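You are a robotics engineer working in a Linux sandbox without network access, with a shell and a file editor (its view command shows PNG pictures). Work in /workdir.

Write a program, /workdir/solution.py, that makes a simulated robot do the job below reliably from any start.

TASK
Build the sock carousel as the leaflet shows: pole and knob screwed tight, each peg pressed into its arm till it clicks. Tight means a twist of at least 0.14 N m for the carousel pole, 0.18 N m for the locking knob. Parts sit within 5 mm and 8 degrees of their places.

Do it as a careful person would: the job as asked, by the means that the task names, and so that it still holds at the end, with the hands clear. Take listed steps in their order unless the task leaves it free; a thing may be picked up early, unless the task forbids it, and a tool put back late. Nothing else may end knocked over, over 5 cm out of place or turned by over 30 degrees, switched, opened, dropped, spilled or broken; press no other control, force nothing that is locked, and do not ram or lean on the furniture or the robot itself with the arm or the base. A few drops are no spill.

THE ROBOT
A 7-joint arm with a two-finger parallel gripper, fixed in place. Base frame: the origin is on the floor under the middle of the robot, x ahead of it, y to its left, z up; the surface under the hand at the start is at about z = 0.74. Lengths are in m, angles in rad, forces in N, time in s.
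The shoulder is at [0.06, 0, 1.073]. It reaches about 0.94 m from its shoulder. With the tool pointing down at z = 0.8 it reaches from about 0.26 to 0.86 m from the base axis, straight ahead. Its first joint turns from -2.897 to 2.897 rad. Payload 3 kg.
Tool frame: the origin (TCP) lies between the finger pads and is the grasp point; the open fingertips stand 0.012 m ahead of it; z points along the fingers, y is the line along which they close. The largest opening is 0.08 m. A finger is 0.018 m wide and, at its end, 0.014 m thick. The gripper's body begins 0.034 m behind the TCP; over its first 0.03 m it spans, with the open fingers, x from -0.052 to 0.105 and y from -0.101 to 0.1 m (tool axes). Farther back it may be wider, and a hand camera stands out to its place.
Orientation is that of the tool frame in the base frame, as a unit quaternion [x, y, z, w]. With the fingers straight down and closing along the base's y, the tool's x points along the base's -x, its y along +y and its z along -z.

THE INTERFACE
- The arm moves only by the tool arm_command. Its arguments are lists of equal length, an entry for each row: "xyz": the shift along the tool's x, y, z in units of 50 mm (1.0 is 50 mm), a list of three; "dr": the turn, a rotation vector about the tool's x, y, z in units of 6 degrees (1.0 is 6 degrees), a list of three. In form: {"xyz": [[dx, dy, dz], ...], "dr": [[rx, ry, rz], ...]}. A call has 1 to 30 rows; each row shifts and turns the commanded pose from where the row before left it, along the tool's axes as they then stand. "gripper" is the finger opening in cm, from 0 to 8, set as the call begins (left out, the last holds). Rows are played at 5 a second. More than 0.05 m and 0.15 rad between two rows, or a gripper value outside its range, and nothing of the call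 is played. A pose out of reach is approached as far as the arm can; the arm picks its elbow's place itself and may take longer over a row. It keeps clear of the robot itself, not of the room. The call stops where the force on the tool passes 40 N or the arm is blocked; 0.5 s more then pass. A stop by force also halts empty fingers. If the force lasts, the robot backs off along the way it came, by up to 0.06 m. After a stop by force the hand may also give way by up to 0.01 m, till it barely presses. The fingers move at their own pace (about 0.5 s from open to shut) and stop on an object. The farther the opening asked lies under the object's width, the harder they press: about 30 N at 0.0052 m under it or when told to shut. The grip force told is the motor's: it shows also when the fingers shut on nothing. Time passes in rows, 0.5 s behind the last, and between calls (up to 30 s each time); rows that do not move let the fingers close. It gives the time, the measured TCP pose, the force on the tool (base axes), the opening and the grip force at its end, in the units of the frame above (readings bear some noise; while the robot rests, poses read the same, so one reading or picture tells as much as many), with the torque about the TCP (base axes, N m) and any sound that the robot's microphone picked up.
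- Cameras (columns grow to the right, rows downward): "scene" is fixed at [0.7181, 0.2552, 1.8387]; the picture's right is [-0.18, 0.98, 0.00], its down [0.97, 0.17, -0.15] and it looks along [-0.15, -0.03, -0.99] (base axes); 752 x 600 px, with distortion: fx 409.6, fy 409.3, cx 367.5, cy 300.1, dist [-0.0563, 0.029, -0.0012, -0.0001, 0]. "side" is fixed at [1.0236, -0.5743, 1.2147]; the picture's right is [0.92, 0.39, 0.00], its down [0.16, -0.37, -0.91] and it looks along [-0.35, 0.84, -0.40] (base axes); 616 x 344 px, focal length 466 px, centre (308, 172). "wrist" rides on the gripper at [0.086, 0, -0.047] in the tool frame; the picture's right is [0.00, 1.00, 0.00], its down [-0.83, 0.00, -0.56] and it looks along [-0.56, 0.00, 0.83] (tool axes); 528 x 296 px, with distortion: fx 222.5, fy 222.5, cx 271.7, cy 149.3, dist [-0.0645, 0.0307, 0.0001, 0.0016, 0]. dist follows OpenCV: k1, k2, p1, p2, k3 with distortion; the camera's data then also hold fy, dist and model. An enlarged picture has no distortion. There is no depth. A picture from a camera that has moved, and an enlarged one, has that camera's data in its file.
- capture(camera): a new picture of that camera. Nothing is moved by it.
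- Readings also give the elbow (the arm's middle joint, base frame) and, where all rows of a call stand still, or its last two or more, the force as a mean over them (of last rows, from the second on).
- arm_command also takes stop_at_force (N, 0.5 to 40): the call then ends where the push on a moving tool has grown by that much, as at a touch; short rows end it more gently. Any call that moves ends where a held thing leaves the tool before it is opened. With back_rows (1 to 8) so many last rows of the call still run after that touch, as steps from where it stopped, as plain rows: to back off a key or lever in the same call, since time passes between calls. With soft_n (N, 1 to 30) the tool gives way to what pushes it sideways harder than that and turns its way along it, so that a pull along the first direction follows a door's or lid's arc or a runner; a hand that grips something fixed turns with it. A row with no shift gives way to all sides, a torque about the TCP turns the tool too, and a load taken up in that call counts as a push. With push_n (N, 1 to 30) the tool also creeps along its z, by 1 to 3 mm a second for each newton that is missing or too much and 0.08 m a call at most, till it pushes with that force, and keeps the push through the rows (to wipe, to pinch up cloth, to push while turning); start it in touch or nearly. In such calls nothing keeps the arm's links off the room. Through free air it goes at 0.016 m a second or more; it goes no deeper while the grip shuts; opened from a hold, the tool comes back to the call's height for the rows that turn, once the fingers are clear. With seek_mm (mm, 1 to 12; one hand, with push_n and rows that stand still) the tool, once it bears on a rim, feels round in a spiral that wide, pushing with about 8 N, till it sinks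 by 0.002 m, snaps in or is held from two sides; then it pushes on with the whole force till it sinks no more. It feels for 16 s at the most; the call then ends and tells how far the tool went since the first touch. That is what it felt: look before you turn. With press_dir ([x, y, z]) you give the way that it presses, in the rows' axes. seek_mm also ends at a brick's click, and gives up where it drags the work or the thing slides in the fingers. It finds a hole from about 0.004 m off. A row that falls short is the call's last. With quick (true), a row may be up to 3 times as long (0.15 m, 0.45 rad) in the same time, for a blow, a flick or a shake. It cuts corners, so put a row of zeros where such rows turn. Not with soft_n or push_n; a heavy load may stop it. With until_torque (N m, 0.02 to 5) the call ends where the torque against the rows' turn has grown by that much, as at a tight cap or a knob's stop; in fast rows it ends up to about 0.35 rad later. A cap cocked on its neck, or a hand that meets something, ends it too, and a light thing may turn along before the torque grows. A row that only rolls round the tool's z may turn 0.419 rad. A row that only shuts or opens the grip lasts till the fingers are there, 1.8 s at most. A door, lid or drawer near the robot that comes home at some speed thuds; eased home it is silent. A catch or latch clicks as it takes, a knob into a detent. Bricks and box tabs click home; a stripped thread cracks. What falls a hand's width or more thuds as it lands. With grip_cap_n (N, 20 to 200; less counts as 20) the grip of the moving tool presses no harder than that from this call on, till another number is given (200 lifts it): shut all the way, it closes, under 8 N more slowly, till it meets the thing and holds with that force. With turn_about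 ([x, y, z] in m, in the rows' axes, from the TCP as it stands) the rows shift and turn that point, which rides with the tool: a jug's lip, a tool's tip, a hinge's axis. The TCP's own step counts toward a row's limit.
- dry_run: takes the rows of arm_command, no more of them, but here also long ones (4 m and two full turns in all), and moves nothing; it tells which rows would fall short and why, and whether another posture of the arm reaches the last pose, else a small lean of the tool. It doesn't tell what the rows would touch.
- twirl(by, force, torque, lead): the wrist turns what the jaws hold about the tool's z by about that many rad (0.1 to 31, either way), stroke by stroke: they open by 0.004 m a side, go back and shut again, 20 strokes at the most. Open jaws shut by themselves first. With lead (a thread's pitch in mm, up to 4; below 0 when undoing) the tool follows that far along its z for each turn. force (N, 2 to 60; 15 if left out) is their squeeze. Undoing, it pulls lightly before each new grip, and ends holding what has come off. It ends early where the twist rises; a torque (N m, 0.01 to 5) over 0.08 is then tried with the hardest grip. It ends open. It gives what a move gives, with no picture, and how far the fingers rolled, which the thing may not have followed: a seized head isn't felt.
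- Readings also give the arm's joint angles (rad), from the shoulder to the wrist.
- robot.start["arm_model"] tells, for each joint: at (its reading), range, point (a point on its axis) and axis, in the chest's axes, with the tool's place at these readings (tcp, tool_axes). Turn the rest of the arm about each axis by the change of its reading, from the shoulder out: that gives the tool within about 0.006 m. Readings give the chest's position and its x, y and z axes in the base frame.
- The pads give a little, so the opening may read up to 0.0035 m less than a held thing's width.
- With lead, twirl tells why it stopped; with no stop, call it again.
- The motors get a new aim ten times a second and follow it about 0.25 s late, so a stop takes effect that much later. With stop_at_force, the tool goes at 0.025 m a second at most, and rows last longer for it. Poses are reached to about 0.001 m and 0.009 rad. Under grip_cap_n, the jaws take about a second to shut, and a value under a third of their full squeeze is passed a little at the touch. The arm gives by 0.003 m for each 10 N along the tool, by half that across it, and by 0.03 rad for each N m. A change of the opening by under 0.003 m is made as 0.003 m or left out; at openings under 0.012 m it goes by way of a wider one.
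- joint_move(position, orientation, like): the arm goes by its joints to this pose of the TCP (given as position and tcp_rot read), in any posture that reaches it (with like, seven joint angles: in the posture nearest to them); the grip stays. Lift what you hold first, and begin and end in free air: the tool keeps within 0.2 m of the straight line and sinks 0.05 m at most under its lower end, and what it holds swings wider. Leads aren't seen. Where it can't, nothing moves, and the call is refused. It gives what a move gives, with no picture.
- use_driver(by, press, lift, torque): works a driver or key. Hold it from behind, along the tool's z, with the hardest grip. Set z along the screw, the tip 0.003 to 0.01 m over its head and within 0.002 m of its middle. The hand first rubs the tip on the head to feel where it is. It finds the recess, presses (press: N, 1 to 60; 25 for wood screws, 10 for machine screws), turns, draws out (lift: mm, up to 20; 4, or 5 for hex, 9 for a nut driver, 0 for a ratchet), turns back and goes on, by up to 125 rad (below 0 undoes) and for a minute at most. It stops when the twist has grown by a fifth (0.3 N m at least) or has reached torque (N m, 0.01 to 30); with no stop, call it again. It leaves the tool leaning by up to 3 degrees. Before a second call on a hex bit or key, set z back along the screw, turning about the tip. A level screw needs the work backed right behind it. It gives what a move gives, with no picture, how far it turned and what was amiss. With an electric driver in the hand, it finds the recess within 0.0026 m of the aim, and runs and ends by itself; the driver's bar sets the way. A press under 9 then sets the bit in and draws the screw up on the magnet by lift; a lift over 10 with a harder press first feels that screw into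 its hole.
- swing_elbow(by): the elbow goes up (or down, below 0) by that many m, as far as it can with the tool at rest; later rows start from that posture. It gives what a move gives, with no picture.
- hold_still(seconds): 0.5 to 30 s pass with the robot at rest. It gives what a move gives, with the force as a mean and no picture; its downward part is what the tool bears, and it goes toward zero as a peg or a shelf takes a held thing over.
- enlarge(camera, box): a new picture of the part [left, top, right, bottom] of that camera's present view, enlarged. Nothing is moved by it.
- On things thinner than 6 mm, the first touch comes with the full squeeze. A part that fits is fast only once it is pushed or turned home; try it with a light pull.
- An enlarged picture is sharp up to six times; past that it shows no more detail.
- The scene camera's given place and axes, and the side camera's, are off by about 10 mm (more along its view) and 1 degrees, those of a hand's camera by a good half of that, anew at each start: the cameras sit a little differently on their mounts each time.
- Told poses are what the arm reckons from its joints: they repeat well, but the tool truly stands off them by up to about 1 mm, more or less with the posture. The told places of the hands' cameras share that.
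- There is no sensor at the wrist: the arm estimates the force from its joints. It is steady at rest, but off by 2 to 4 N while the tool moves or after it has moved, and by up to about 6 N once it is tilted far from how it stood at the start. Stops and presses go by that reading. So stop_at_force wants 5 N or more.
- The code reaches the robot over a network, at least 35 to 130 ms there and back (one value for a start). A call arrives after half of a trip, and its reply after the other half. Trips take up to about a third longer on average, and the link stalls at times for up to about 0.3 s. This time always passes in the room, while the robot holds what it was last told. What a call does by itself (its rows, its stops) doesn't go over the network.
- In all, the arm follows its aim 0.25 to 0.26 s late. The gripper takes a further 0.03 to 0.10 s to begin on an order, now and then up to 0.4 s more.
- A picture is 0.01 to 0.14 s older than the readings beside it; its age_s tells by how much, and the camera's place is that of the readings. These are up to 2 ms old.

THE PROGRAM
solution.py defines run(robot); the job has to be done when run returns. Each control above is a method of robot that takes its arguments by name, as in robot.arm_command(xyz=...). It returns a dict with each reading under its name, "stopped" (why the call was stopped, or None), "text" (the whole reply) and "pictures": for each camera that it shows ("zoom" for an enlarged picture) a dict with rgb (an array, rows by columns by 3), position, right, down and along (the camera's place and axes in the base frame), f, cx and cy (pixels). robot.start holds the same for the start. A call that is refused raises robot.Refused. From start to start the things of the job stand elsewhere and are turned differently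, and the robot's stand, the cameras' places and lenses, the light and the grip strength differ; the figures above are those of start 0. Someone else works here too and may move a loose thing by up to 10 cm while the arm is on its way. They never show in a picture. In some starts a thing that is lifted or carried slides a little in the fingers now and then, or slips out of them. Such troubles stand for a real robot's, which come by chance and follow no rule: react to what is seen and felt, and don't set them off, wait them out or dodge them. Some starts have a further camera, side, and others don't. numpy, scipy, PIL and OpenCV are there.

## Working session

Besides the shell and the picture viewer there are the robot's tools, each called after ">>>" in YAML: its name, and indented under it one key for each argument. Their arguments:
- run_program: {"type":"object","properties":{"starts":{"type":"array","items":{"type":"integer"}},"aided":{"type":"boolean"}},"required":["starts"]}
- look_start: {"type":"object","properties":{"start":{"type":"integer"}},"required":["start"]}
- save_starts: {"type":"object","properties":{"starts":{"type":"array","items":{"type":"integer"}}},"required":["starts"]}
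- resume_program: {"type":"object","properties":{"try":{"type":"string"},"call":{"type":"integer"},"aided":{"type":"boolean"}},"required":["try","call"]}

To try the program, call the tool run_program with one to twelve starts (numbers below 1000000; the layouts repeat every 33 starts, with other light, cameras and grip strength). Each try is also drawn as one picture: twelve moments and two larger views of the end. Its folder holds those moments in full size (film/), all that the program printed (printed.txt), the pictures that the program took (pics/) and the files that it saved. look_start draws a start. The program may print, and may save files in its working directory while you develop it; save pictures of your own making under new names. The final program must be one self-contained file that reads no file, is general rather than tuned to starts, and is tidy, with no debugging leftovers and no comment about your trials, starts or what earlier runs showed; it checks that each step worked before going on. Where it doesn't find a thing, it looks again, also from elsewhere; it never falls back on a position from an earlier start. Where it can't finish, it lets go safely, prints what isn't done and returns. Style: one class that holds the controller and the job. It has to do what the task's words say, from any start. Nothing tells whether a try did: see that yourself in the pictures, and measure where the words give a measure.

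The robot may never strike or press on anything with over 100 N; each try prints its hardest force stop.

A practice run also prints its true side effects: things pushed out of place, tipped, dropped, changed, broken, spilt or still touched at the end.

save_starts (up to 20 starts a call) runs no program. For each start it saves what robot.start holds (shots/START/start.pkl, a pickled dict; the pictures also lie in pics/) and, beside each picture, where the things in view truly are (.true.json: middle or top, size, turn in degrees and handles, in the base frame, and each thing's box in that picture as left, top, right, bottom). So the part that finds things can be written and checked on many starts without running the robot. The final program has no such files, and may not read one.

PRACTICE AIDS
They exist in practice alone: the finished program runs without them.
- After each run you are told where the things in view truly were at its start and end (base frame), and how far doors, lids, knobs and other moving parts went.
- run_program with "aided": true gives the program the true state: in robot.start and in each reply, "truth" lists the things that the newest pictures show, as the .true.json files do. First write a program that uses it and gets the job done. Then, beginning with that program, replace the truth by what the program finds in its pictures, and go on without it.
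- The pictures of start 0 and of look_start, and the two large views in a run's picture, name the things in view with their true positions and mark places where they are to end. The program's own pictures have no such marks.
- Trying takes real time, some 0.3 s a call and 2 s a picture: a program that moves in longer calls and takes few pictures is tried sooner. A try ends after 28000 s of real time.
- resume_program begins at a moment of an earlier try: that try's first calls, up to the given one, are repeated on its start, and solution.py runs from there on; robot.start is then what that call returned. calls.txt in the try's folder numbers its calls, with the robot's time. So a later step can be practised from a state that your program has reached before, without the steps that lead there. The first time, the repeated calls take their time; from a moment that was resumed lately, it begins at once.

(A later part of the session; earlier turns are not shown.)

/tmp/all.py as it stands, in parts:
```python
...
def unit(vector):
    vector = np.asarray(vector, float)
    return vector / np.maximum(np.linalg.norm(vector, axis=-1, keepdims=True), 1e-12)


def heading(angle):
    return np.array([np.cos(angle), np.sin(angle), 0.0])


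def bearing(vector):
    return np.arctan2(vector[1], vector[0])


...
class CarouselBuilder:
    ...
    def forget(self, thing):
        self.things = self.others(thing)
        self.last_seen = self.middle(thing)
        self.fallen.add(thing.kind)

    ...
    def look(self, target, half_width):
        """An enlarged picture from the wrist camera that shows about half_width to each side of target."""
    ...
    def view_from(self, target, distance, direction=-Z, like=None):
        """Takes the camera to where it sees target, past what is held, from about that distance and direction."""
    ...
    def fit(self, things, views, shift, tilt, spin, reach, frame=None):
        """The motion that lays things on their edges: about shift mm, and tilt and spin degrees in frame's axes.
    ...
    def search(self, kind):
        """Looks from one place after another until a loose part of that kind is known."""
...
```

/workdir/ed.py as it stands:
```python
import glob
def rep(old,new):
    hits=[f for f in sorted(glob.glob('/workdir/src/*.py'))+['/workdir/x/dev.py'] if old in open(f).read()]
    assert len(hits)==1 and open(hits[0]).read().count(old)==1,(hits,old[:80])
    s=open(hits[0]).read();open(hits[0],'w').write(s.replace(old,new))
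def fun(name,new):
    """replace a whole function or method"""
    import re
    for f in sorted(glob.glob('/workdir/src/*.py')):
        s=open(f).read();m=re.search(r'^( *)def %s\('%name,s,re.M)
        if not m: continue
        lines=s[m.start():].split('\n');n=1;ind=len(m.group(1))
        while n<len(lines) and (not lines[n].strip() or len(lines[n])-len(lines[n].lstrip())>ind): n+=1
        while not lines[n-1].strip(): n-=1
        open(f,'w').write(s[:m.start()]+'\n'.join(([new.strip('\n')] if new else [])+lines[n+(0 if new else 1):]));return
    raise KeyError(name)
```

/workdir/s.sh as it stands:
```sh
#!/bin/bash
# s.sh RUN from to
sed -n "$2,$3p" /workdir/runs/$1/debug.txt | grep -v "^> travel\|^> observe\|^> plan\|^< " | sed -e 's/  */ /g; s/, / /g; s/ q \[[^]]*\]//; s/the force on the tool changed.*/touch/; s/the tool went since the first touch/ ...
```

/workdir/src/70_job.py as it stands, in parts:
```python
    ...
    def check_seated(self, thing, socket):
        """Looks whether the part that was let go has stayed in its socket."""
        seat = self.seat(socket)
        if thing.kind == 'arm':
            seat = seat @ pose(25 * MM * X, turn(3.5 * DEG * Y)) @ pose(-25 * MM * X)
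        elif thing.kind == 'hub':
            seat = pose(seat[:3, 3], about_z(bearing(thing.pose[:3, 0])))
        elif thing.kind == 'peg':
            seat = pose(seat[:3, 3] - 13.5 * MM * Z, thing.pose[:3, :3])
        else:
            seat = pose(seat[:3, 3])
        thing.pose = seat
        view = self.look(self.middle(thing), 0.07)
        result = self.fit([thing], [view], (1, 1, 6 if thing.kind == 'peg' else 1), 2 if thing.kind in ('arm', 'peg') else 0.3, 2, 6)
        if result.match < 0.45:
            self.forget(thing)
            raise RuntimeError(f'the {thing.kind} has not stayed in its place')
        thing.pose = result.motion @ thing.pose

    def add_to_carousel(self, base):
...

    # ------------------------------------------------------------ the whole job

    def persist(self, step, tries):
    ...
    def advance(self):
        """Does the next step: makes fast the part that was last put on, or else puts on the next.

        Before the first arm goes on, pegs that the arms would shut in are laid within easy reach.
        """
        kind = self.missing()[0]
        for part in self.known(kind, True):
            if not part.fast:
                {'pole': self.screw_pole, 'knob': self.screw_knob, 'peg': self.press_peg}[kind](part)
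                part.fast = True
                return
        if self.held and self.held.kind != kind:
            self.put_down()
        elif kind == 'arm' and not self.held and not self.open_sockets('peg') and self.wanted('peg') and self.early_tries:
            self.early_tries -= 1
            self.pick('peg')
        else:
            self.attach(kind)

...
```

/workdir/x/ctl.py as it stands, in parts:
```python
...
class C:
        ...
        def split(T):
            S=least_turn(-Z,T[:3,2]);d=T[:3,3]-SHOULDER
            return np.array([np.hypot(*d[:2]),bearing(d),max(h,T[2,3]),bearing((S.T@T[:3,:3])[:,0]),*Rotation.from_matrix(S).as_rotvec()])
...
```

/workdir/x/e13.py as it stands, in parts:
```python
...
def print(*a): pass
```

```bash
cd /workdir && cat > /tmp/e.py <<'E'
from ed import *
rep('''        thing.pose = seat
        view = self.look(self.middle(thing), 0.07)
        result = self.fit([thing], [view], (1, 1, 6 if thing.kind == 'peg' else 1), 2 if thing.kind in ('arm', 'peg') else 0.3, 2, 6)
        if result.match < 0.45:
            self.forget(thing)
            raise RuntimeError(f'the {thing.kind} has not stayed in its place')
        thing.pose = result.motion @ thing.pose
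''','''        thing.pose, thing.socket = seat, socket
        if not self.is_in_place(thing, 0.55):
            self.forget(thing)
            raise RuntimeError(f'the {thing.kind} has not stayed in its place')

    def is_in_place(self, thing, fair):
        """Whether a part shows where it should be on the carousel: clearly from here, or else fairly from farther off."""
        middle = self.middle(thing)
        for least in (0.7, fair):
            if least == fair:
                self.view_from(middle, 0.22, unit(0.6 * heading(bearing(middle)) - Z))
            view = self.look(middle, 0.07)
            result = self.fit([thing], [view], (1, 1, 6 if thing.kind == 'peg' else 1), 2 if thing.kind in ('arm', 'peg') else 0.3, 2, 6)
            if result.match > least:
                thing.pose = result.motion @ thing.pose
                return True
        return False
''')
rep('''            if not part.fast:
                {'pole': self.screw_pole, 'knob': self.screw_knob, 'peg': self.press_peg}[kind](part)
                part.fast = True
                return
''','''            if not part.fast:
                return self.fasten(part)
''')
rep('''    # ------------------------------------------------------------ the whole job
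''','''    def fasten(self, part):
        """Makes a part fast. If that keeps failing and the part is not there, its socket counts as open again."""
        if self.failures > 1 and not self.is_in_place(part, 0.4):
            self.sockets = [socket for socket in self.sockets if socket.base is not part] + [part.socket]
            return self.forget(part)
        {'pole': self.screw_pole, 'knob': self.screw_knob, 'peg': self.press_peg}[part.kind](part)
        part.fast = True

    # ------------------------------------------------------------ the whole job
''')
E
PYTHONPATH=$PYTHONPATH:. python3 /tmp/e.py; grep -n "^!" runs/036_start82/debug.txt runs/036_start75/debug.txt; grep -n "went since" runs/03[2-6]*/debug.txt | sed -e 's/  */ /g; s/ q \[[^]]*\]//; s/the tool went since the first touch/went/' | cut -c1-260
```

```text
runs/036_start82/debug.txt:1000:! insert RuntimeError('the peg does not go in')
runs/036_start82/debug.txt:1033:! check_seated RuntimeError('the peg has not stayed in its place')
runs/036_start75/debug.txt:205:! insert RuntimeError('the hub is not seen in the fingers')
runs/036_start75/debug.txt:217:! insert RuntimeError('the hub is not seen in the fingers')
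runs/036_start75/debug.txt:1033:! insert RuntimeError('the peg does not go in')
runs/032_start34/debug.txt:297: .130 366.1 [365.6 535.5 934.6] F [0.7, -0.4, -0.6] Mz -0.01 o 0.023 went: [-0.0007, -0.0006, -0.0098] stopped in row 2: it sank and bears again, or is held from two sides; the commanded pose is now the measured o
runs/032_start34/debug.txt:444: .196 476.7 [400.8 499. 908.9] F [6.3, -4.4, 4.0] Mz -0.08 o 0.0068 went: [-0.0015, -0.0018, -0.0007]
runs/032_start34/debug.txt:538: .244 566.6 [342.5 490.6 912. ] F [3.2, 0.4, -2.1] Mz -0.16 o 0.0065 went: [0.0006, -0.0011, 0.0007]
runs/032_start34/debug.txt:835: .384 960.0 [458.2 432. 954.4] F [-0.6, -0.4, 5.3] Mz -0.11 o 0.0209 went: [-0.0005, -0.0023, -0.0003]
runs/032_start34/debug.txt:855: .394 980.3 [459.5 432.8 916.1] F [1.7, -0.9, 1.4] Mz -0.03 o 0.0209 went: [0.0002, -0.0012, -0.0384] stopped in row 2: it sank and bears again, or is held from two sides; the commanded pose is now the measured o
runs/032_start35/debug.txt:365: .172 374.4 [378.9 454.7 908.5] F [-0.2, 0.7, 4.2] Mz 0.13 o 0.007 went: [-0.0004, -0.0023, -0.0007]
runs/032_start35/debug.txt:489: .229 460.4 [318.9 447.5 908.6] F [-0.6, -0.3, -0.2] Mz 0.11 o 0.007 went: [-0.0003, -0.0011, -0.021] stopped in row 2: it sank and bears again, or is held from two sides; the commanded pose is now the measured o
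runs/032_start36/debug.txt:400: .185 443.3 [396.3 389. 911.3] F [1.0, 2.9, 1.0] Mz 0.07 o 0.007 went: [-0.0012, -0.0012, -0.0217] stopped in row 2: it sank and bears again, or is held from two sides; the commanded pose is now the measured o
runs/032_start36/debug.txt:483: .226 509.5 [442.7 369.5 946.9] F [0.4, 0.9, 0.1] Mz -0.01 o 0.0381 went: [-0.0009, -0.0007, -0.0056] stopped in row 2: it sank and bears again, or is held from two sides; the commanded pose is now the measured o
runs/032_start39/debug.txt:260: .120 292.1 [410.3 622.1 908.3] F [-0.1, -0.1, 7.9] Mz 0.24 o 0.007 went: [0.0018, -0.0035, -0.0005]
runs/032_start39/debug.txt:311: .146 347.7 [357.5 649.1 909.1] F [-4.6, 4.1, 6.5] Mz 0.19 o 0.007 went: [0.0011, -0.0003, -0.0011]
runs/032_start42/debug.txt:222: .105 282.6 [385.6 581. 934.4] F [-1.1, 0.4, 0.5] Mz 0.15 o 0.0226 went: [-0.0008, -0.0012, -0.0202] stopped in row 2: it sank and bears again, or is held from two sides; the commanded pose is now the measured o
runs/032_start42/debug.txt:273: .129 318.1 [431.4 600. 915.2] F [0.7, 0.2, 1.4] Mz 0.08 o 0.0063 went: [0.0003, -0.0009, -0.0222] stopped in row 2: it sank and bears again, or is held from two sides; the commanded pose is now the measured o
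runs/032_start42/debug.txt:417: .199 420.3 [337.1 592.4 910. ] F [-0.3, 1.7, 0.9] Mz 0.14 o 0.007 went: [-0.0011, -0.003, -0.0219] stopped in row 2: it sank and bears again, or is held from two sides; the commanded pose is now the measured o
runs/032_start42/debug.txt:463: .224 461.2 [361.7 537.8 911.4] F [-1.6, -0.7, 2.6] Mz 0.0 o 0.0063 went: [0.0018, -0.0011, -0.0224] stopped in row 2: it sank and bears again, or is held from two sides; the commanded pose is now the measured o
runs/032_start43/debug.txt:445: .199 421.7 [591.7 362.9 909.6] F [-1.6, -0.3, 1.7] Mz 0.11 o 0.007 went: [-0.0026, 0.0009, -0.0223] stopped in row 2: it sank and bears again, or is held from two sides; the commanded pose is now the measured o
runs/032_start44/debug.txt:772: .358 815.9 [355.4 486.9 918.7] F [1.0, -1.6, 2.2] Mz -0.27 o 0.0207 went: [0.0003, 0.0019, -0.0398] stopped in row 2: it sank and bears again, or is held from two sides; the commanded pose is now the measured o
runs/032_start45/debug.txt:427: .184 373.8 [612.2 243.1 909.7] F [0.4, 0.2, 0.6] Mz 0.19 o 0.007 went: [0.0012, -0.0022, -0.022] stopped in row 2: it sank and bears again, or is held from two sides; the commanded pose is now the measured o
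runs/032_start47/debug.txt:345: .159 322.6 [517.5 433. 908.9] F [0.1, 0.4, 2.9] Mz 0.06 o 0.007 went: [0.0009, -0.0022, -0.0223] stopped in row 2: it sank and bears again, or is held from two sides; the commanded pose is now the measured o
runs/032_start47/debug.txt:468: .216 431.1 [457.2 434.6 911.5] F [-0.9, -1.1, 9.1] Mz 0.3 o 0.0063 went: [0.0002, -0.0007, -0.0002]
runs/032_start50/debug.txt:405: .184 400.1 [427.8 376. 909.7] F [-0.5, -0.2, 1.8] Mz -0.32 o 0.007 went: [-0.0013, -0.0003, -0.0221] stopped in row 2: it sank and bears again, or is held from two sides; the commanded pose is now the measured o
runs/035_start49/debug.txt:763: .360 862.8 [326.1 444.7 917.7] F [0.5, 0.0, -0.1] Mz 0.21 o 0.0207 went: [-0.0007, 0.0004, -0.0362] stopped in row 2: it sank and bears again, or is held from two sides; the commanded pose is now the measured o
runs/035_start51/debug.txt:504: .229 553.5 [527.3 117. 907.8] F [-1.2, -0.8, 6.8] Mz -0.08 o 0.007 went: [-0.0008, -0.0014, -0.0005]
runs/035_start52/debug.txt:401: .189 349.1 [471. 275.8 909.5] F [-1.4, -1.5, -1.1] Mz 0.08 o 0.0069 went: [-0.0025, 0.0009, -0.0223] stopped in row 2: it sank and bears again, or is held from two sides; the commanded pose is now the measured o
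runs/035_start52/debug.txt:708: .340 737.0 [555.1 112.6 918.6] F [0.4, -3.3, -0.5] Mz -0.42 o 0.0207 went: [-0.0006, -0.0016, -0.0389] stopped in row 2: it sank and bears again, or is held from two sides; the commanded pose is now the measured o
runs/035_start66/debug.txt:399: .175 475.9 [630. 287.4 911.5] F [3.0, 5.0, 5.5] Mz -0.1 o 0.0066 went: [-0.0003, -0.001, 0.0]
runs/035_start66/debug.txt:449: .199 512.1 [617.4 192.5 908.2] F [-0.4, -0.7, 1.2] Mz 0.01 o 0.007 went: [-0.001, -0.0018, -0.0221] stopped in row 2: it sank and bears again, or is held from two sides; the commanded pose is now the measured o
runs/035_start66/debug.txt:545: .249 589.4 [564. 221.1 914.5] F [0.1, 0.9, 1.0] Mz -0.1 o 0.0066 went: [-0.0012, 0.0012, -0.0222] stopped in row 2: it sank and bears again, or is held from two sides; the commanded pose is now the measured o
runs/035_start67/debug.txt:439: .202 442.3 [253.8 584.2 909.1] F [-1.3, -1.5, 2.3] Mz 0.21 o 0.007 went: [-0.0002, -0.0011, -0.022] stopped in row 2: it sank and bears again, or is held from two sides; the commanded pose is now the measured o
runs/035_start68/debug.txt:413: .185 401.6 [292.4 501.2 909.2] F [0.4, 1.0, 0.8] Mz 0.02 o 0.0069 went: [-0.0025, -0.0013, -0.0223] stopped in row 2: it sank and bears again, or is held from two sides; the commanded pose is now the measured o
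runs/035_start69/debug.txt:457: .209 410.8 [409.8 332.7 909.5] F [-1.6, -1.1, 0.8] Mz 0.13 o 0.007 went: [0.0001, -0.0007, -0.022] stopped in row 2: it sank and bears again, or is held from two sides; the commanded pose is now the measured o
runs/035_start70/debug.txt:126: .44 110.5 [485.5 317.7 859. ] F [-0.2, -0.9, -1.3] Mz 0.13 o 0.021 went: [-0.0028, -0.0005, -0.0069] stopped in row 2: it sank and bears again, or is held from two sides; the commanded pose is now the measured o
runs/035_start70/debug.txt:266: .123 338.5 [533.4 315.7 930.4] F [0.9, 1.6, 5.1] Mz -0.33 o 0.007 went: [0.0027, -0.002, -0.0005]
runs/035_start70/debug.txt:389: .185 427.0 [443. 347.3 909.4] F [-0.1, -0.8, 0.4] Mz -0.2 o 0.007 went: [-0.0016, 0.0012, -0.022] stopped in row 2: it sank and bears again, or is held from two sides; the commanded pose is now the measured o
runs/035_start70/debug.txt:485: .232 497.7 [435.2 287.6 908.7] F [-0.4, -0.2, 1.3] Mz 0.07 o 0.007 went: [-0.0012, -0.0015, -0.0217] stopped in row 2: it sank and bears again, or is held from two sides; the commanded pose is now the measured o
runs/035_start71/debug.txt:261: .120 289.6 [628.9 296.5 909.3] F [4.5, 10.1, 6.2] Mz -0.61 o 0.007 went: [0.0001, -0.0051, 0.0]
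runs/035_start71/debug.txt:359: .169 362.6 [590.6 251.3 909. ] F [-0.2, -0.4, 0.5] Mz 0.08 o 0.007 went: [0.001, -0.0019, -0.0219] stopped in row 2: it sank and bears again, or is held from two sides; the commanded pose is now the measured o
runs/035_start71/debug.txt:453: .215 432.6 [537. 274.3 914.3] F [-1.5, -1.2, 2.6] Mz -0.23 o 0.0063 went: [0.0002, 0.0002, -0.0217] stopped in row 2: it sank and bears again, or is held from two sides; the commanded pose is now the measured o
runs/035_start73/debug.txt:233: .96 255.4 [482.8 411.3 934.6] F [0.1, -1.6, -2.1] Mz 0.01 o 0.0224 went: [-0.0008, -0.0001, -0.0003] stopped in row 2: it sank and bears again, or is held from two sides; the commanded pose is now the measured o
runs/035_start73/debug.txt:376: .162 359.6 [511.7 366. 907.9] F [-1.4, -1.2, 4.9] Mz 0.14 o 0.007 went: [0.0008, -0.0012, -0.0005]
runs/035_start73/debug.txt:426: .187 401.0 [436.7 432.5 907.7] F [1.1, -0.4, -1.7] Mz 0.22 o 0.007 went: [-0.0024, 0.0014, -0.0221] stopped in row 2: it sank and bears again, or is held from two sides; the commanded pose is now the measured o
runs/035_start76/debug.txt:465: .208 404.9 [593.3 360.4 909.5] F [-0.6, 0.5, 0.7] Mz 0.03 o 0.007 went: [-0.001, 0.0, -0.022] stopped in row 2: it sank and bears again, or is held from two sides; the commanded pose is now the measured o
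runs/036_start74/debug.txt:428: .193 371.1 [467.9 314.2 910.2] F [-0.3, -2.5, 1.6] Mz 0.16 o 0.007 went: [-0.0007, -0.001, -0.0222] stopped in row 2: it sank and bears again, or is held from two sides; the commanded pose is now the measured o
runs/036_start74/debug.txt:479: .220 415.0 [471.6 252.3 909.5] F [0.1, -2.8, 2.0] Mz 0.03 o 0.007 went: [-0.0001, -0.0024, -0.0223] stopped in row 2: it sank and bears again, or is held from two sides; the commanded pose is now the measured o
runs/036_start75/debug.txt:261: .114 307.8 [387.2 582.2 934.8] F [0.9, 2.5, 1.1] Mz 0.02 o 0.023 went: [0.0008, 0.001, -0.0124] stopped in row 2: it sank and bears again, or is held from two sides; the commanded pose is now the measured o
runs/036_start75/debug.txt:313: .137 341.8 [433.2 603. 908.4] F [1.9, 3.5, 2.4] Mz -0.03 o 0.007 went: [0.0003, 0.0017, -0.0221] stopped in row 2: it sank and bears again, or is held from two sides; the commanded pose is now the measured o
runs/036_start75/debug.txt:1030: .455 1174.2 [320.6 466.5 950.7] F [2.1, 5.3, 1.6] Mz 0.43 o 0.0205 went: [0.0067, -0.0011, -0.0057] stopped in row 2: it sank and bears again, or is held from two sides; the commanded pose is now the measured o
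runs/036_start77/debug.txt:397: .185 367.3 [423.7 431.7 908.8] F [1.7, 0.0, -0.8] Mz 0.05 o 0.007 went: [-0.0012, -0.002, -0.0221] stopped in row 2: it sank and bears again, or is held from two sides; the commanded pose is now the measured o
runs/036_start79/debug.txt:247: .111 365.0 [335.9 627.4 936.4] F [-0.6, 3.1, -0.5] Mz -0.06 o 0.0224 went: [0.0002, -0.0002, -0.0001] stopped in row 2: it sank and bears again, or is held from two sides; the commanded pose is now the measured o
runs/036_start79/debug.txt:461: .207 541.0 [286.9 630.7 909.7] F [-0.8, 1.3, 1.1] Mz -0.02 o 0.007 went: [-0.0002, -0.003, -0.0219] stopped in row 2: it sank and bears again, or is held from two sides; the commanded pose is now the measured o
runs/036_start79/debug.txt:994: .446 1167.9 [300.5 501.5 919.6] F [-0.9, -0.2, 2.3] Mz -0.09 o 0.0207 went: [-0.0002, 0.0013, -0.0371] stopped in row 2: it sank and bears again, or is held from two sides; the commanded pose is now the measured o
runs/036_start80/debug.txt:447: .209 393.5 [454.3 435.3 911. ] F [-0.5, -0.3, -1.6] Mz 0.24 o 0.0062 went: [0.0001, -0.0011, -0.022] stopped in row 2: it sank and bears again, or is held from two sides; the commanded pose is now the measured o
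runs/036_start81/debug.txt:296: .134 309.2 [654.6 453.4 908.5] F [-0.6, -3.3, 3.3] Mz 0.11 o 0.007 went: [0.001, -0.0018, -0.0224] stopped in row 2: it sank and bears again, or is held from two sides; the commanded pose is now the measured o
runs/036_start81/debug.txt:484: .228 457.8 [568.9 411.7 913.9] F [3.1, 0.3, 5.6] Mz -0.08 o 0.0062 went: [0.0001, -0.0024, -0.0002]
runs/036_start82/debug.txt:859: .395 990.4 [323.4 442. 916.3] F [-1.9, -0.1, -1.3] Mz 0.19 o 0.0209 went: [-0.0016, 0.0024, -0.0389] stopped in row 2: it sank and bears again, or is held from two sides; the commanded pose is now the measured o
runs/036_start82/debug.txt:997: .451 1252.8 [363.7 278. 931.6] F [1.7, -1.5, 4.1] Mz 0.1 o 0.0209 went: [-0.0019, 0.0012, -0.0227] stopped in row 2: it sank and bears again, or is held from two sides; the commanded pose is now the measured o
runs/036_start82/debug.txt:1025: .466 1281.0 [368.7 268.7 919.7] F [1.1, -1.8, 6.0] Mz -0.24 o 0.0207 went: [-0.0008, -0.0049, -0.0335] stopped in row 2: it sank and bears again, or is held from two sides; the commanded pose is now the measured o
```

```bash
cd /workdir && ./s.sh 036_start82 955 1034 | cut -c1-150
```

```text
 .430 1202.5 [692.7 257.9 762. ] F [-1.0 -0.7 1.0] Mz 0.1 o 0.0077
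> release
 .431 1203.7 [692.8 257.9 762.1] F [-0.9 -0.6 0.9] Mz 0.07 o 0.0337
 .432 1204.9 [692.8 269.5 805.3] F [-0.1 -0.9 -1.4] Mz -0.11 o 0.0337
> pick peg
 plan peg [697. 242. 755.] c1.2 slant 23 lean 0 w22 o36 2 in_hand [-44.8 0. 29.4]
 .433 1208.3 [693.1 269.7 805.2] F [0.1 -0.8 -1.3] Mz -0.08 o 0.0365
 .434 1210.8 [705.5 228.6 819.3] F [0.8 -1.4 1.7] Mz -0.06 o 0.0365
look 95
 fit peg tray [95] match [0.99] n 282 [ 2.3 -2.4 -0. ] [-0. -0. 0.3 0. ] at [686.2 174.7 739.9] tilt 0.0
 fit peg [95] match [0.76] n 55 [-6.1 -3.7 -1.1] [ -3.7 -4.7 -16.7 4.7] at [683.2 274.5 744.9] tilt 76.8
 fit peg [84 95] match [0. 0.87] n 79 [-0.3 0.1 -0.3] [-0.8 0.7 0.1 -6.4] at [682.7 274.5 744.2] tilt 76.1
 plan peg [691. 239. 753.] c1.1 slant 15 lean 0 w22 o36 2 in_hand [-45.5 0. 28.1]
 .436 1215.4 [694.6 224. 819. ] F [1.5 -0.4 1.4] Mz 0.0 o 0.0365
 .437 1218.6 [694.2 225.1 759.4] F [0.9 -0.1 1.4] Mz -0.07 o 0.0365
 .438 1219.5 [694.5 225.3 759.5] F [0.5 -0.5 1.4] Mz -0.19 o 0.022
 .439 1222.5 [694.1 224.5 819.4] F [1.6 -0.8 0.2] Mz -0.06 o 0.022
> insert
> view_from 0.17
 .440 1229.4 [444.5 189.1 946.1] F [2.3 -0.1 1.8] Mz -0.04 o 0.022
 .441 1231.8 [373.2 188.4 967.3] F [1.8 -1.4 1.8] Mz -0.12 o 0.022
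look 96
 fit arm [96] match [0.89] n 138 [-0.2 0.1 -0.4] [ 0.2 -0.4 0.3 0. ] at [450.4 385.1 895.5] tilt 1.2
 .443 1233.7 [365.3 277.1 991. ] F [2.1 -1.5 2.2] Mz -0.04 o 0.022
 .444 1235.1 [365.4 277.6 970.2] F [0.5 -1.5 2.4] Mz -0.03 o 0.022
look 97
 fit peg [97] match [0.9] n 41 [-0.8 0.4 -0.4] [-0. 0.2 0.2 -4.6] at [363.9 279.5 916.6] tilt 0.4
 fit arm [97] match [0.87] n 60 [-0. 0.8 -0.1] [-0.4 -0.4 -0.2 0. ] at [451.5 384.3 894.5] tilt 0.8
 .446 1236.1 [365.4 276.4 964.3] F [1.6 -1.4 3.4] Mz 0.22 o 0.022
look 98
 fit peg [98] match [0.9] n 41 [-0.9 0.5 -0.2] [-0. 0.1 0.2 3.2] at [363.7 278.4 910.5] tilt 0.2
 fit arm [98] match [0.9] n 63 [-0. 0.1 -0.1] [-0. -0.3 0.1 0. ] at [451.3 384.5 893.6] tilt 0.6
 .448 1237.1 [365.3 277.3 959.1] F [1.6 -0.4 3.0] Mz 0.26 o 0.022
 .449 1237.9 [365.5 277.1 959.1] F [1.6 -0.5 2.5] Mz 0.2 o 0.022
 .450 1239.1 [365.5 276.6 954.4] F [2.1 -1.8 5.6] Mz 0.12 o 0.022 stopped in row 3: touch
 .451 1252.8 [363.7 278. 931.6] F [1.7 -1.5 4.1] Mz 0.1 o 0.0209 went: [-0.0019 0.0012 -0.0227] stopped in row 2: it sank and bears again or is held f
 .452 1253.8 [363.3 277.7 930.1] F [1.9 -0.5 2.4] Mz 0.07 o 0.0209 stopped in row 2: touch
 .453 1257.0 [363. 278.1 992.2] F [2.1 -1.6 1.1] Mz -0.15 o 0.0209
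! insert RuntimeError('the peg does not go in')
@ 453 advance peg 1
> attach peg
> insert
> view_from 0.17
 .454 1259.2 [372.8 189.2 969. ] F [1.4 -0.4 1.8] Mz 0.05 o 0.0209
look 99
 fit arm [99] match [0.88] n 140 [-0. 3.8 -0.6] [0.1 0.4 2.4 0. ] at [449.8 385.6 894.1] tilt 0.9
 .456 1261.1 [368.8 275.2 992. ] F [1.3 -1.3 0.8] Mz 0.03 o 0.0209
 .457 1262.6 [368.3 275.1 971. ] F [2.3 -1.0 2.2] Mz 0.03 o 0.0209
look 100
 fit peg [100] match [0.91] n 34 [ 0.5 0.7 -0.1] [-0. 0. 0.2 -3.3] at [365.9 277.7 918.3] tilt 0.3
 fit arm [100] match [0.92] n 59 [-0. 0.6 -0.1] [-0.3 -0.3 -0.1 0. ] at [450.6 385. 893.3] tilt 0.8
 .459 1263.7 [369.9 273.5 962.4] F [2.7 -0.9 1.6] Mz 0.18 o 0.0209
look 101
 fit peg [101] match [0.89] n 35 [0.4 0.6 0.2] [ 0. -0.1 0.2 -0.1] at [367.3 275.8 909.7] tilt 0.3
 fit arm [101] match [0.94] n 62 [-0. 0.2 -0.1] [-0.1 -0.2 0.1 0. ] at [450.6 385. 892.7] tilt 0.8
 .461 1264.8 [369.4 273.6 957.5] F [1.4 -1.1 1.7] Mz -0.02 o 0.0209
 .462 1265.6 [369.5 273.7 957.8] F [1.4 -1.1 1.8] Mz -0.01 o 0.0209
 .463 1266.4 [370.5 275. 957.9] F [1.2 -1.2 1.8] Mz -0.05 o 0.0209
 .464 1267.2 [370.4 273.7 956.7] F [1.6 -1.5 2.2] Mz -0.01 o 0.0209
 .465 1268.3 [369.4 273.5 953.3] F [1.9 -1.8 5.0] Mz 0.0 o 0.0209 stopped in row 3: touch
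 .466 1281.0 [368.7 268.7 919.7] F [1.1 -1.8 6.0] Mz -0.24 o 0.0207 went: [-0.0008 -0.0049 -0.0335] stopped in row 2: it sank and bears again or is he
 .467 1281.8 [368.7 268.6 922.1] F [2.4 -1.3 2.0] Mz -0.09 o 0.0207
> release
 .468 1282.8 [368.7 268.6 922. ] F [2.1 -1.1 1.8] Mz -0.09 o 0.0317 heard: thud
 .469 1284.0 [399.6 243.1 942.8] F [0.1 -0.7 2.4] Mz -0.02 o 0.0317
> check_seated peg peg
look 102
 fit peg [102] match [0.] n 30 [-0. 0. 0.2] [-0. -0. -0. -0.1] at [367.2 276.1 856.4] tilt 0.2
! check_seated RuntimeError('the peg has not stayed in its place')
@ 470 advance peg 2
```

```bash
cd /workdir && cat > /tmp/st.py <<'E'
import glob,re,numpy as np
rows=[]
for f in sorted(glob.glob('runs/03[2-6]*/debug.txt')):
    L=open(f).read().split('\n')
    for i,l in enumerate(L):
        if l.startswith('  plan peg') and i>1 and L[i-2].startswith('  fit') or l.startswith('  plan peg') and L[i-3].startswith('  fit'):
            m=np.array(re.search(r'\[(.*?)\]',l).group(1).split(),float)
            if m[2]>772: continue
            best=None
            for j in range(i-1,max(i-16,0),-1):
                if L[j].startswith('look'): break
                g=re.match(r'  fit peg (\[.*?\]) match \[(.*?)\] n (\d+) \[(.*?)\] \[(.*?)\] at \[(.*?)\] tilt (\S+)',L[j])
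                if g:
                    at=np.array(g.group(6).split(),float);d=abs(np.linalg.norm(at-m)-37)
                    if d<2 and best is None: best=(g.group(2),g.group(3),at[2],float(g.group(7)))
            if best: 
                nxt=' '.join(x for x in L[i+1:i+40] if 'went since' in x or x.startswith('> release'))
                seek='SEEK' if 'went' in nxt.split('> release')[0] else ''
                print(f.split('/')[1],i,m,best,'stage' if 'stage' in l else '',seek)
E
python3 /tmp/st.py | sed 's/  */ /g' | cut -c1-120; sed -n 1,60p src/45_spot.py
```

```text
032_start34 782 [711. 481. 754.] ('0.95 0.97', '98', np.float64(747.5), 80.4) stage 
032_start34 810 [ 64. 656. 756.] ('0. 0.94', '83', np.float64(751.8), 83.2) SEEK
032_start34 917 [599. 447. 752.] ('0.97 0.88', '90', np.float64(747.9), 83.4) stage 
032_start34 956 [ 85. 648. 754.] ('1. 0.93', '126', np.float64(749.8), 83.6) 
032_start34 1034 [586. 385. 756.] ('1. 0.', '95', np.float64(748.0), 81.9) stage 
032_start34 1045 [586. 385. 754.] ('0.99 0.96', '154', np.float64(748.9), 81.4) stage 
032_start34 1073 [ 4. 648. 754.] ('0. 0.95', '58', np.float64(748.9), 82.2) 
032_start35 738 [701. 412. 756.] ('0.69 0.94', '97', np.float64(750.2), 81.8) 
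032_start35 812 [695. 348. 755.] ('0.89 1. ', '108', np.float64(749.5), 82.1) stage 
032_start35 825 [695. 349. 754.] ('1. 0.99', '122', np.float64(749.3), 82.5) stage 
032_start35 853 [ 62. 598. 755.] ('0. 0.98', '56', np.float64(749.5), 82.0) 
032_start35 928 [744. 338. 755.] ('0.9 0.99', '129', np.float64(749.7), 82.4) stage 
032_start35 957 [ 62. 597. 756.] ('0. 0.95', '85', np.float64(751.6), 83.2) 
032_start36 678 [669. 65. 755.] ('0.9 0.98', '101', np.float64(750.1), 81.9) 
032_start36 747 [691. 169. 756.] ('0.83 0.98', '76', np.float64(750.4), 81.7) 
032_start36 819 [635. 57. 754.] ('0.95 0.96', '158', np.float64(748.7), 81.9) stage 
032_start36 846 [682. 190. 756.] ('0. 0.94', '82', np.float64(750.7), 82.3) 
032_start39 556 [617. 516. 756.] ('0.9 0.95', '105', np.float64(750.7), 82.3) 
032_start39 626 [678. 572. 754.] ('0.91 0.92', '98', np.float64(748.3), 81.4) stage 
032_start39 653 [ 64. 653. 756.] ('0. 0.99', '84', np.float64(750.8), 82.5) 
032_start39 728 [741. 503. 760.] ('0.91 0.99', '108', np.float64(749.8), 73.7) stage 
032_start39 741 [741. 503. 760.] ('0.99 1. ', '153', np.float64(749.7), 74.5) stage 
032_start39 770 [ 66. 655. 756.] ('0. 0.95', '86', np.float64(750.9), 82.4) 
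032_start42 720 [663. 431. 755.] ('0.95 0.99', '103', np.float64(749.5), 82.3) 
032_start42 797 [775. 393. 751.] ('0.79 0.96', '95', np.float64(747.0), 83.2) stage 
032_start42 824 [ 81. 655. 755.] ('0. 0.97', '59', np.float64(750.6), 83.7) 
032_start42 959 [ 82. 650. 756.] ('0. 0.98', '83', np.float64(750.7), 82.6) 
032_start43 656 [799. 30. 759.] ('0.92 0.98', '110', np.float64(748.9), 75.0) 
032_start43 733 [811. 88. 755.] ('0.93 1. ', '104', np.float64(749.6), 82.1) 
032_start44 679 [765. 198. 756.] ('0.78 0.98', '75', np.float64(748.1), 80.4) 
032_start44 743 [768. 106. 755.] ('0.45 0.96', '129', np.float64(752.9), 87.3) SEEK
032_start44 822 [815. 226. 755.] ('0.84 1. ', '124', np.float64(749.9), 82.8) stage 
032_start44 851 [248. 609. 756.] ('0. 0.95', '84', np.float64(750.2), 80.7) 
032_start45 763 [816. 54. 755.] ('0.9 0.97', '120', np.float64(749.7), 81.4) 
032_start45 834 [855. 27. 754.] ('0.98 0.91', '142', np.float64(750.2), 83.9) 
032_start45 905 [892. -58. 750.] ('0.78 0.96', '138', np.float64(744.4), 82.0) stage 
032_start45 934 [371. 490. 756.] ('0. 0.99', '84', np.float64(750.4), 81.1) 
032_start47 710 [688. 231. 755.] ('0.86 0.99', '102', np.float64(749.0), 80.5) 
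032_start47 781 [735. 267. 754.] ('1. 0.77', '114', np.float64(748.7), 81.9) 
032_start47 851 [819. 224. 755.] ('1. 0.95', '121', np.float64(750.2), 83.0) stage 
032_start47 879 [218. 617. 753.] ('0. 0.96', '81', np.float64(746.6), 79.8) 
032_start50 775 [719. 146. 755.] ('0.98 0.95', '145', np.float64(749.4), 81.6) 
032_start50 849 [840. 56. 751.] ('0.87 0.95', '135', np.float64(746.2), 82.7) stage 
032_start50 861 [840. 56. 751.] ('0.94 0.97', '143', np.float64(746.9), 84.0) stage 
032_start50 888 [270. 566. 756.] ('0. 0.94', '81', np.float64(751.0), 82.6) 
035_start49 667 [787. 58. 750.] ('0.62 1. ', '82', np.float64(746.7), 84.6) 
035_start49 735 [793. 115. 761.] ('1. 0.84', '144', np.float64(760.5), 90.6) SEEK
035_start49 873 [695. 239. 754.] ('0. 0.97', '85', np.float64(748.9), 81.1) 
035_start49 882 [694. 240. 754.] ('0.95 0.96', '120', np.float64(748.8), 82.5) 
035_start51 265 [ 929. -180. 752.] ('0.56 1. ', '102', np.float64(749.0), 85.4) stage 
035_start51 754 [770. -5. 755.] ('0. 0.97', '79', np.float64(750.2), 82.9) 
035_start51 826 [780. -84. 757.] ('0.96 0.95', '136', np.float64(751.5), 82.1) 
035_start51 900 [ 663. -198. 757.] ('0.82 0.9 ', '119', np.float64(759.5), 93.7) stage 
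035_start51 930 [767. -47. 756.] ('0. 0.94', '83', np.float64(750.5), 81.6) 
035_start52 683 [ 702. -154. 757.] ('0.5 0.95', '94', np.float64(752.4), 82.9) SEEK
035_start52 759 [722. -67. 755.] ('0.95 0.96', '90', np.float64(749.1), 81.2) 
035_start52 842 [842. 33. 756.] ('0.86 1. ', '104', np.float64(749.8), 81.0) 
035_start66 264 [918. 10. 756.] ('1. 1.', '96', np.float64(750.7), 82.1) stage 
035_start66 293 [940. 53. 754.] ('1. 0.94', '131', np.float64(749.4), 82.3) stage 
035_start66 789 [346. 553. 754.] ('0. 0.93', '57', np.float64(749.4), 82.3) 
035_start66 863 [487. 466. 754.] ('0. 0.97', '64', np.float64(750.0), 83.6) 
035_start66 874 [487. 465. 755.] ('0.94 0.95', '121', np.float64(750.5), 83.7) 
035_start66 957 [789. 16. 755.] ('0.04 1. ', '70', np.float64(748.4), 80.6) stage 
035_start66 968 [788. 17. 754.] ('0.95 0.98', '66', np.float64(749.1), 82.8) stage 
035_start66 998 [426. 486. 754.] ('0. 0.96', '57', np.float64(749.0), 82.1) 
035_start67 727 [711. 480. 756.] ('1. 1.', '97', np.float64(750.9), 81.9) stage 
035_start67 761 [ 25. 658. 756.] ('0. 1.', '83', np.float64(750.7), 81.5) 
035_start67 831 [598. 446. 754.] ('0.91 0.93', '115', np.float64(749.6), 82.6) stage 
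035_start67 859 [ 16. 659. 756.] ('0. 1.', '83', np.float64(750.4), 80.8) 
035_start67 934 [601. 405. 755.] ('0.82 0.94', '67', np.float64(750.9), 84.5) stage 
035_start67 1012 [-16. 646. 753.] ('0.95 0.94', '145', np.float64(747.6), 81.7) 
035_start68 715 [699. 410. 755.] ('0.64 0.93', '108', np.float64(750.9), 83.5) 
035_start68 787 [695. 348. 755.] ('0.96 0.87', '123', np.float64(749.4), 82.4) stage 
035_start68 800 [695. 348. 754.] ('1. 1.', '121', np.float64(749.3), 82.5) stage 
035_start68 829 [ 61. 596. 755.] ('0. 1.', '57', np.float64(749.6), 82.1) 
035_start68 903 [744. 338. 754.] ('0.76 0.99', '121', np.float64(749.9), 83.1) stage 
035_start68 940 [ 12. 570. 755.] ('0.9 0.94', '105', np.float64(751.0), 83.1) 
035_start69 700 [669. 64. 756.] ('0.7 0.99', '98', np.float64(750.7), 82.3) 
035_start69 768 [690. 170. 754.] ('0.81 1. ', '79', np.float64(749.2), 82.2) 
035_start70 732 [751. 32. 761.] ('0.67 0.92', '95', np.float64(761.0), 89.7) 
035_start70 807 [723. -11. 761.] ('0.78 0.97', '135', np.float64(761.5), 90.4) stage 
035_start70 838 [697. 169. 756.] ('0. 0.94', '83', np.float64(750.6), 82.0) 
035_start70 909 [683. 11. 756.] ('0.91 0.6 ', '136', np.float64(750.6), 82.1) stage 
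035_start70 1149 [682. 22. 756.] ('0.56 1. ', '101', np.float64(751.1), 83.1) stage 
035_start70 1177 [702. 166. 756.] ('0. 1.', '82', np.float64(751.4), 83.5) 
035_start71 704 [791. 30. 754.] ('0.94 0.82', '108', np.float64(747.4), 80.9) stage 
035_start71 732 [389. 534. 754.] ('0. 0.98', '56', np.float64(749.4), 83.1) 
035_start71 868 [381. 536. 756.] ('0. 0.99', '82', np.float64(752.1), 84.1) 
035_start71 1006 [778. -6. 754.] ('1. 1.', '38', np.float64(751.3), 85.6) stage 
035_start71 1035 [373. 531. 756.] ('0. 0.98', '83', np.float64(750.7), 82.4) 
035_start73 705 [847. 176. 755.] ('0.81 0.94', '99', np.float64(748.9), 80.4) stage 
035_start73 733 [730. 263. 756.] ('0. 0.96', '82', np.float64(751.2), 82.2) 
035_start73 810 [810. 126. 754.] ('0.33 0.98', '92', np.float64(749.0), 82.1) stage 
035_start73 836 [728. 261. 755.] ('0. 1.', '58', np.float64(750.6), 83.2) 
035_start73 979 [704. 54. 754.] ('0.74 1. ', '101', np.float64(749.0), 81.7) stage 
035_start73 1009 [728. 264. 756.] ('0. 0.96', '83', np.float64(750.6), 81.8) 
035_start76 836 [799. 33. 759.] ('0.95 0.98', '143', np.float64(748.2), 73.3) 
035_start76 915 [813. 92. 754.] ('0.98 1. ', '103', np.float64(748.8), 82.5) 
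035_start78 711 [817. 55. 754.] ('0.8 0.98', '122', np.float64(749.0), 82.4) stage 
035_start78 738 [368. 491. 756.] ('0. 0.96', '84', np.float64(751.1), 83.1) 
035_start78 813 [857. 25. 754.] ('1. 0.94', '128', np.float64(749.5), 83.1) stage 
035_start78 843 [372. 489. 754.] ('0. 0.98', '55', np.float64(749.9), 82.9) 
035_start78 917 [892. -58. 751.] ('0.85 0.99', '124', np.float64(745.6), 82.2) stage 
035_start78 945 [369. 491. 754.] ('0. 0.98', '56', np.float64(749.1), 82.0) 
036_start72 702 [616. 516. 755.] ('0.69 0.96', '113', np.float64(750.7), 83.2) 
036_start72 775 [677. 571. 754.] ('0.82 0.96', '103', np.float64(748.3), 80.9) stage 
036_start72 804 [ 63. 656. 754.] ('0. 1.', '59', np.float64(750.1), 83.4) 
036_start72 875 [740. 502. 760.] ('0.78 0.99', '107', np.float64(749.9), 74.1) stage 
036_start72 888 [740. 502. 760.] ('0.96 1. ', '153', np.float64(750.6), 74.9) stage 
036_start72 918 [ 63. 654. 756.] ('0. 0.99', '82', np.float64(750.1), 81.2) 
036_start74 736 [823. 130. 756.] ('0.86 0.99', '106', np.float64(749.0), 79.7) 
036_start74 815 [860. 67. 755.] ('0.9 0.99', '103', np.float64(750.6), 83.4) stage 
036_start74 841 [762. 191. 756.] ('0. 0.96', '85', np.float64(751.3), 82.8) 
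036_start74 911 [834. 9. 754.] ('0.83 1. ', '59', np.float64(749.2), 82.3) stage 
036_start74 937 [776. 179. 754.] ('0. 0.98', '57', np.float64(749.2), 82.1) 
036_start75 742 [663. 430. 755.] ('0.91 0.99', '103', np.float64(751.4), 84.8) stage 
036_start75 769 [ 84. 650. 756.] ('0. 0.98', '84', np.float64(750.9), 81.9) 
036_start75 841 [773. 391. 750.] ('0.74 0.9 ', '103', np.float64(745.1), 82.1) stage 
036_start75 870 [ 96. 649. 756.] ('0. 0.9', '82', np.float64(751.9), 84.2) 
036_start75 1005 [ 97. 650. 757.] ('0. 0.94', '83', np.float64(752.6), 84.0) SEEK
036_start77 678 [769. 105. 756.] ('1. 0.99', '98', np.float64(753.3), 85.7) 
036_start77 761 [768. 198. 756.] ('0.74 0.89', '79', np.float64(749.9), 84.8) 
036_start77 835 [817. 226. 756.] ('0.76 1. ', '123', np.float64(750.8), 81.9) stage 
036_start77 866 [245. 614. 757.] ('0. 0.98', '83', np.float64(750.7), 80.9) 
036_start79 269 [727. 555. 756.] ('0.7 0.99', '103', np.float64(750.7), 82.1) stage 
036_start79 751 [403. 411. 752.] ('0. 0.98', '80', np.float64(746.8), 82.2) 
036_start79 823 [682. 357. 759.] ('0.79 1. ', '60', np.float64(748.3), 73.1) 
036_start79 906 [674. 430. 754.] ('0.97 1. ', '101', np.float64(748.9), 81.5) stage 
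036_start79 941 [651. 464. 755.] ('0.8 1. ', '87', np.float64(750.4), 83.1) stage 
036_start79 970 [ 50. 660. 755.] ('0. 0.94', '80', np.float64(751.2), 83.7) SEEK
036_start80 683 [735. 267. 754.] ('0.86 0.97', '79', np.float64(749.3), 82.3) 
036_start80 756 [687. 230. 754.] ('0.9 0.93', '140', np.float64(748.7), 82.2) 
036_start80 828 [818. 224. 754.] ('0.92 0.96', '118', np.float64(749.8), 82.9) stage 
036_start80 857 [218. 617. 754.] ('0. 0.99', '81', np.float64(747.6), 79.9) 
036_start81 233 [896. 174. 756.] ('0.77 0.93', '105', np.float64(750.5), 81.8) stage 
036_start81 739 [797. 291. 756.] ('0.68 0.98', '104', np.float64(750.7), 82.0) 
036_start81 814 [860. 44. 751.] ('0.31 0.91', '88', np.float64(754.8), 95.4) stage 
036_start81 827 [858. 44. 755.] ('0.99 0.99', '148', np.float64(762.2), 101.2) stage 
036_start81 857 [320. 575. 755.] ('0. 0.96', '85', np.float64(750.3), 82.3) 
036_start81 930 [804. 78. 757.] ('0.86 0.89', '94', np.float64(759.8), 93.6) stage 
036_start81 961 [320. 578. 756.] ('0. 0.95', '82', np.float64(751.6), 83.8) 
036_start82 690 [786. 58. 751.] ('0.77 1. ', '92', np.float64(747.7), 84.6) 
036_start82 703 [786. 59. 749.] ('0.94 0.97', '128', np.float64(746.0), 85.5) stage 
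036_start82 715 [786. 58. 749.] ('0.98 0.96', '127', np.float64(746.0), 84.9) stage 
036_start82 743 [699. 241. 754.] ('0. 1.', '56', np.float64(750.8), 84.6) 
036_start82 755 [699. 242. 754.] ('1. 0.92', '136', np.float64(750.6), 84.9) 
036_start82 831 [794. 114. 760.] ('0.52 0.85', '90', np.float64(751.5), 76.5) SEEK
036_start82 970 [691. 239. 753.] ('0. 0.87', '79', np.float64(744.2), 76.1) SEEK
036_start82 1057 [292. 455. 751.] ('0.84 0.97', '93', np.float64(745.3), 80.9) stage 
036_start82 1088 [191. 598. 755.] ('0. 0.95', '57', np.float64(749.6), 82.2) 
036_start84 262 [ 929. -180. 752.] ('0.73 1. ', '106', np.float64(747.8), 83.8) stage 
036_start84 762 [742. 1. 754.] ('0. 0.3', '46', np.float64(748.7), 73.1) 
036_start84 834 [781. -85. 753.] ('0.87 0.93', '127', np.float64(747.4), 81.6) 
036_start84 935 [ 661. -199. 757.] ('0.97 0.92', '136', np.float64(759.6), 93.6) stage 
036_start84 964 [762. -46. 756.] ('0. 0.98', '82', np.float64(752.5), 84.2) 
036_start84 974 [764. -46. 754.] ('0.93 0.94', '163', np.float64(749.8), 84.1) stage 
036_start84 1001 [769. -47. 757.] ('0.04 0.98', '160', np.float64(752.5), 83.8) 


# ---------------------------------------------------------------- finding things

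def ramp(values, low, high):
    return np.clip((values - low) / (high - low), 0, 1)


def evidence(view, kind, camera):
    """Maps of how much each pixel looks like that kind of thing (0 to 1), and of the tones in which it stands out."""
    scale = min(view.f * max(-camera[2, 2], 0.4) / (camera[2, 3] - TABLE), 3000)

    def morph(image, operation, width):
        size = int(width * scale) // 2 * 2 + 3
        padded = cv2.copyMakeBorder(image, size, size, size, size, cv2.BORDER_REPLICATE)
        return cv2.morphologyEx(padded, operation, np.ones((size, size), np.uint8))[size:-size, size:-size]

    r, g, b = np.moveaxis(view.smooth, -1, 0)
    total, palest, colour = r + g + b + 30, view.smooth.min(-1), SHAPES[kind].colour
    pink = ramp((r - g) / total, 0.09, 0.18) * ramp((b - g) / total, -0.04, 0)
    if colour == 'pink':
        sign = pink
    elif colour == 'blue':
        sign = ramp((b - r) / total, 0.1, 0.2) * ramp((b - g) / total, 0.02, 0.07)
    elif colour == 'green':  # the peg tray is the one that holds something pink
        green = ramp((g - np.maximum(r, b)) / total, 0.04, 0.09)
        patches = cv2.connectedComponents(morph((green + pink > 0.3).astype(np.uint8), cv2.MORPH_DILATE, 0.01))[1]
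        sign = morph(green * (np.isin(patches, patches[pink > 0.8]) == (kind == 'peg tray')), cv2.MORPH_CLOSE, 0.07)
    else:  # white things are lighter than what is round them, or else a little warmer in hue than the grey table
        grey, light, warmth = ramp(palest / (view.smooth.max(-1) + 1), 0.62, 0.76), np.log(r + palest + 40), (r - b) / total
        warmth -= np.percentile(np.append(warmth[(grey == 1) & (palest > 60)], 0), 20)
        cream = grey * ramp(warmth, 0.008, 0.016) * ramp(warmth, 0.065, 0.05)
        if kind == 'leaflet':
            marks = grey * ramp(morph(light, cv2.MORPH_BLACKHAT, 0.015), 0.06, 0.12)
            printed = morph(morph(marks, cv2.MORPH_DILATE, 0.09), cv2.MORPH_ERODE, 0.07)
            grey, light, cream = (morph(image, cv2.MORPH_CLOSE, 0.03) for image in (grey, light, cream))
            return np.stack([grey * printed, 5 * light, cream], -1)
        ground = morph(light, cv2.MORPH_OPEN, 0.19 if kind == 'foot' else 0.04)
        return np.stack([np.maximum(grey * ramp(light - ground, 0.08, 0.2), cream), 5 * light, cream], -1)
    return np.stack([sign, sign], -1)


def make_stance(kind, tilt):
    """A way of resting on the ground, with probe points inside the thing and in pairs across its outline."""
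    shape, chance = SHAPES[kind], np.random.default_rng(0)
    rotation = turn(tilt[1] * DEG * Y) @ turn(tilt[0] * DEG * X)
    inner = []
    for piece in shape.pieces[:1] if shape.colour == 'green' else shape.pieces:
        points = chance.uniform(piece.corners.min(0), piece.corners.max(0), (200000 if kind == 'leaflet' else 4000, 3))
        inner.append(points[(points @ piece.faces[:, :3].T + piece.faces[:, 3]).max(1) < -1.2 * MM])
    inner = np.vstack(inner)
    step = max(4 * MM, np.ptp(inner, axis=0).max() / 28)
    inner = inner[np.unique(np.floor(inner / step), axis=0, return_index=True)[1]]
    middle = np.append((inner @ rotation.T).mean(0)[:2], (shape.corners @ rotation.T)[:, 2].min())
    rest = pose(-middle, rotation)
    inner = apply(rest, inner)
    edge = inner[chance.integers(len(inner), size=8000)]
    outward = step * unit(chance.normal(size=(8000, 3)) * (1, 1, 0))
    free = cKDTree(inner[:, :2]).query((edge + 1.6 * outward)[:, :2])[0] > 1.2 * step
    edge, outward = edge[free][:60], outward[free][:60]
```

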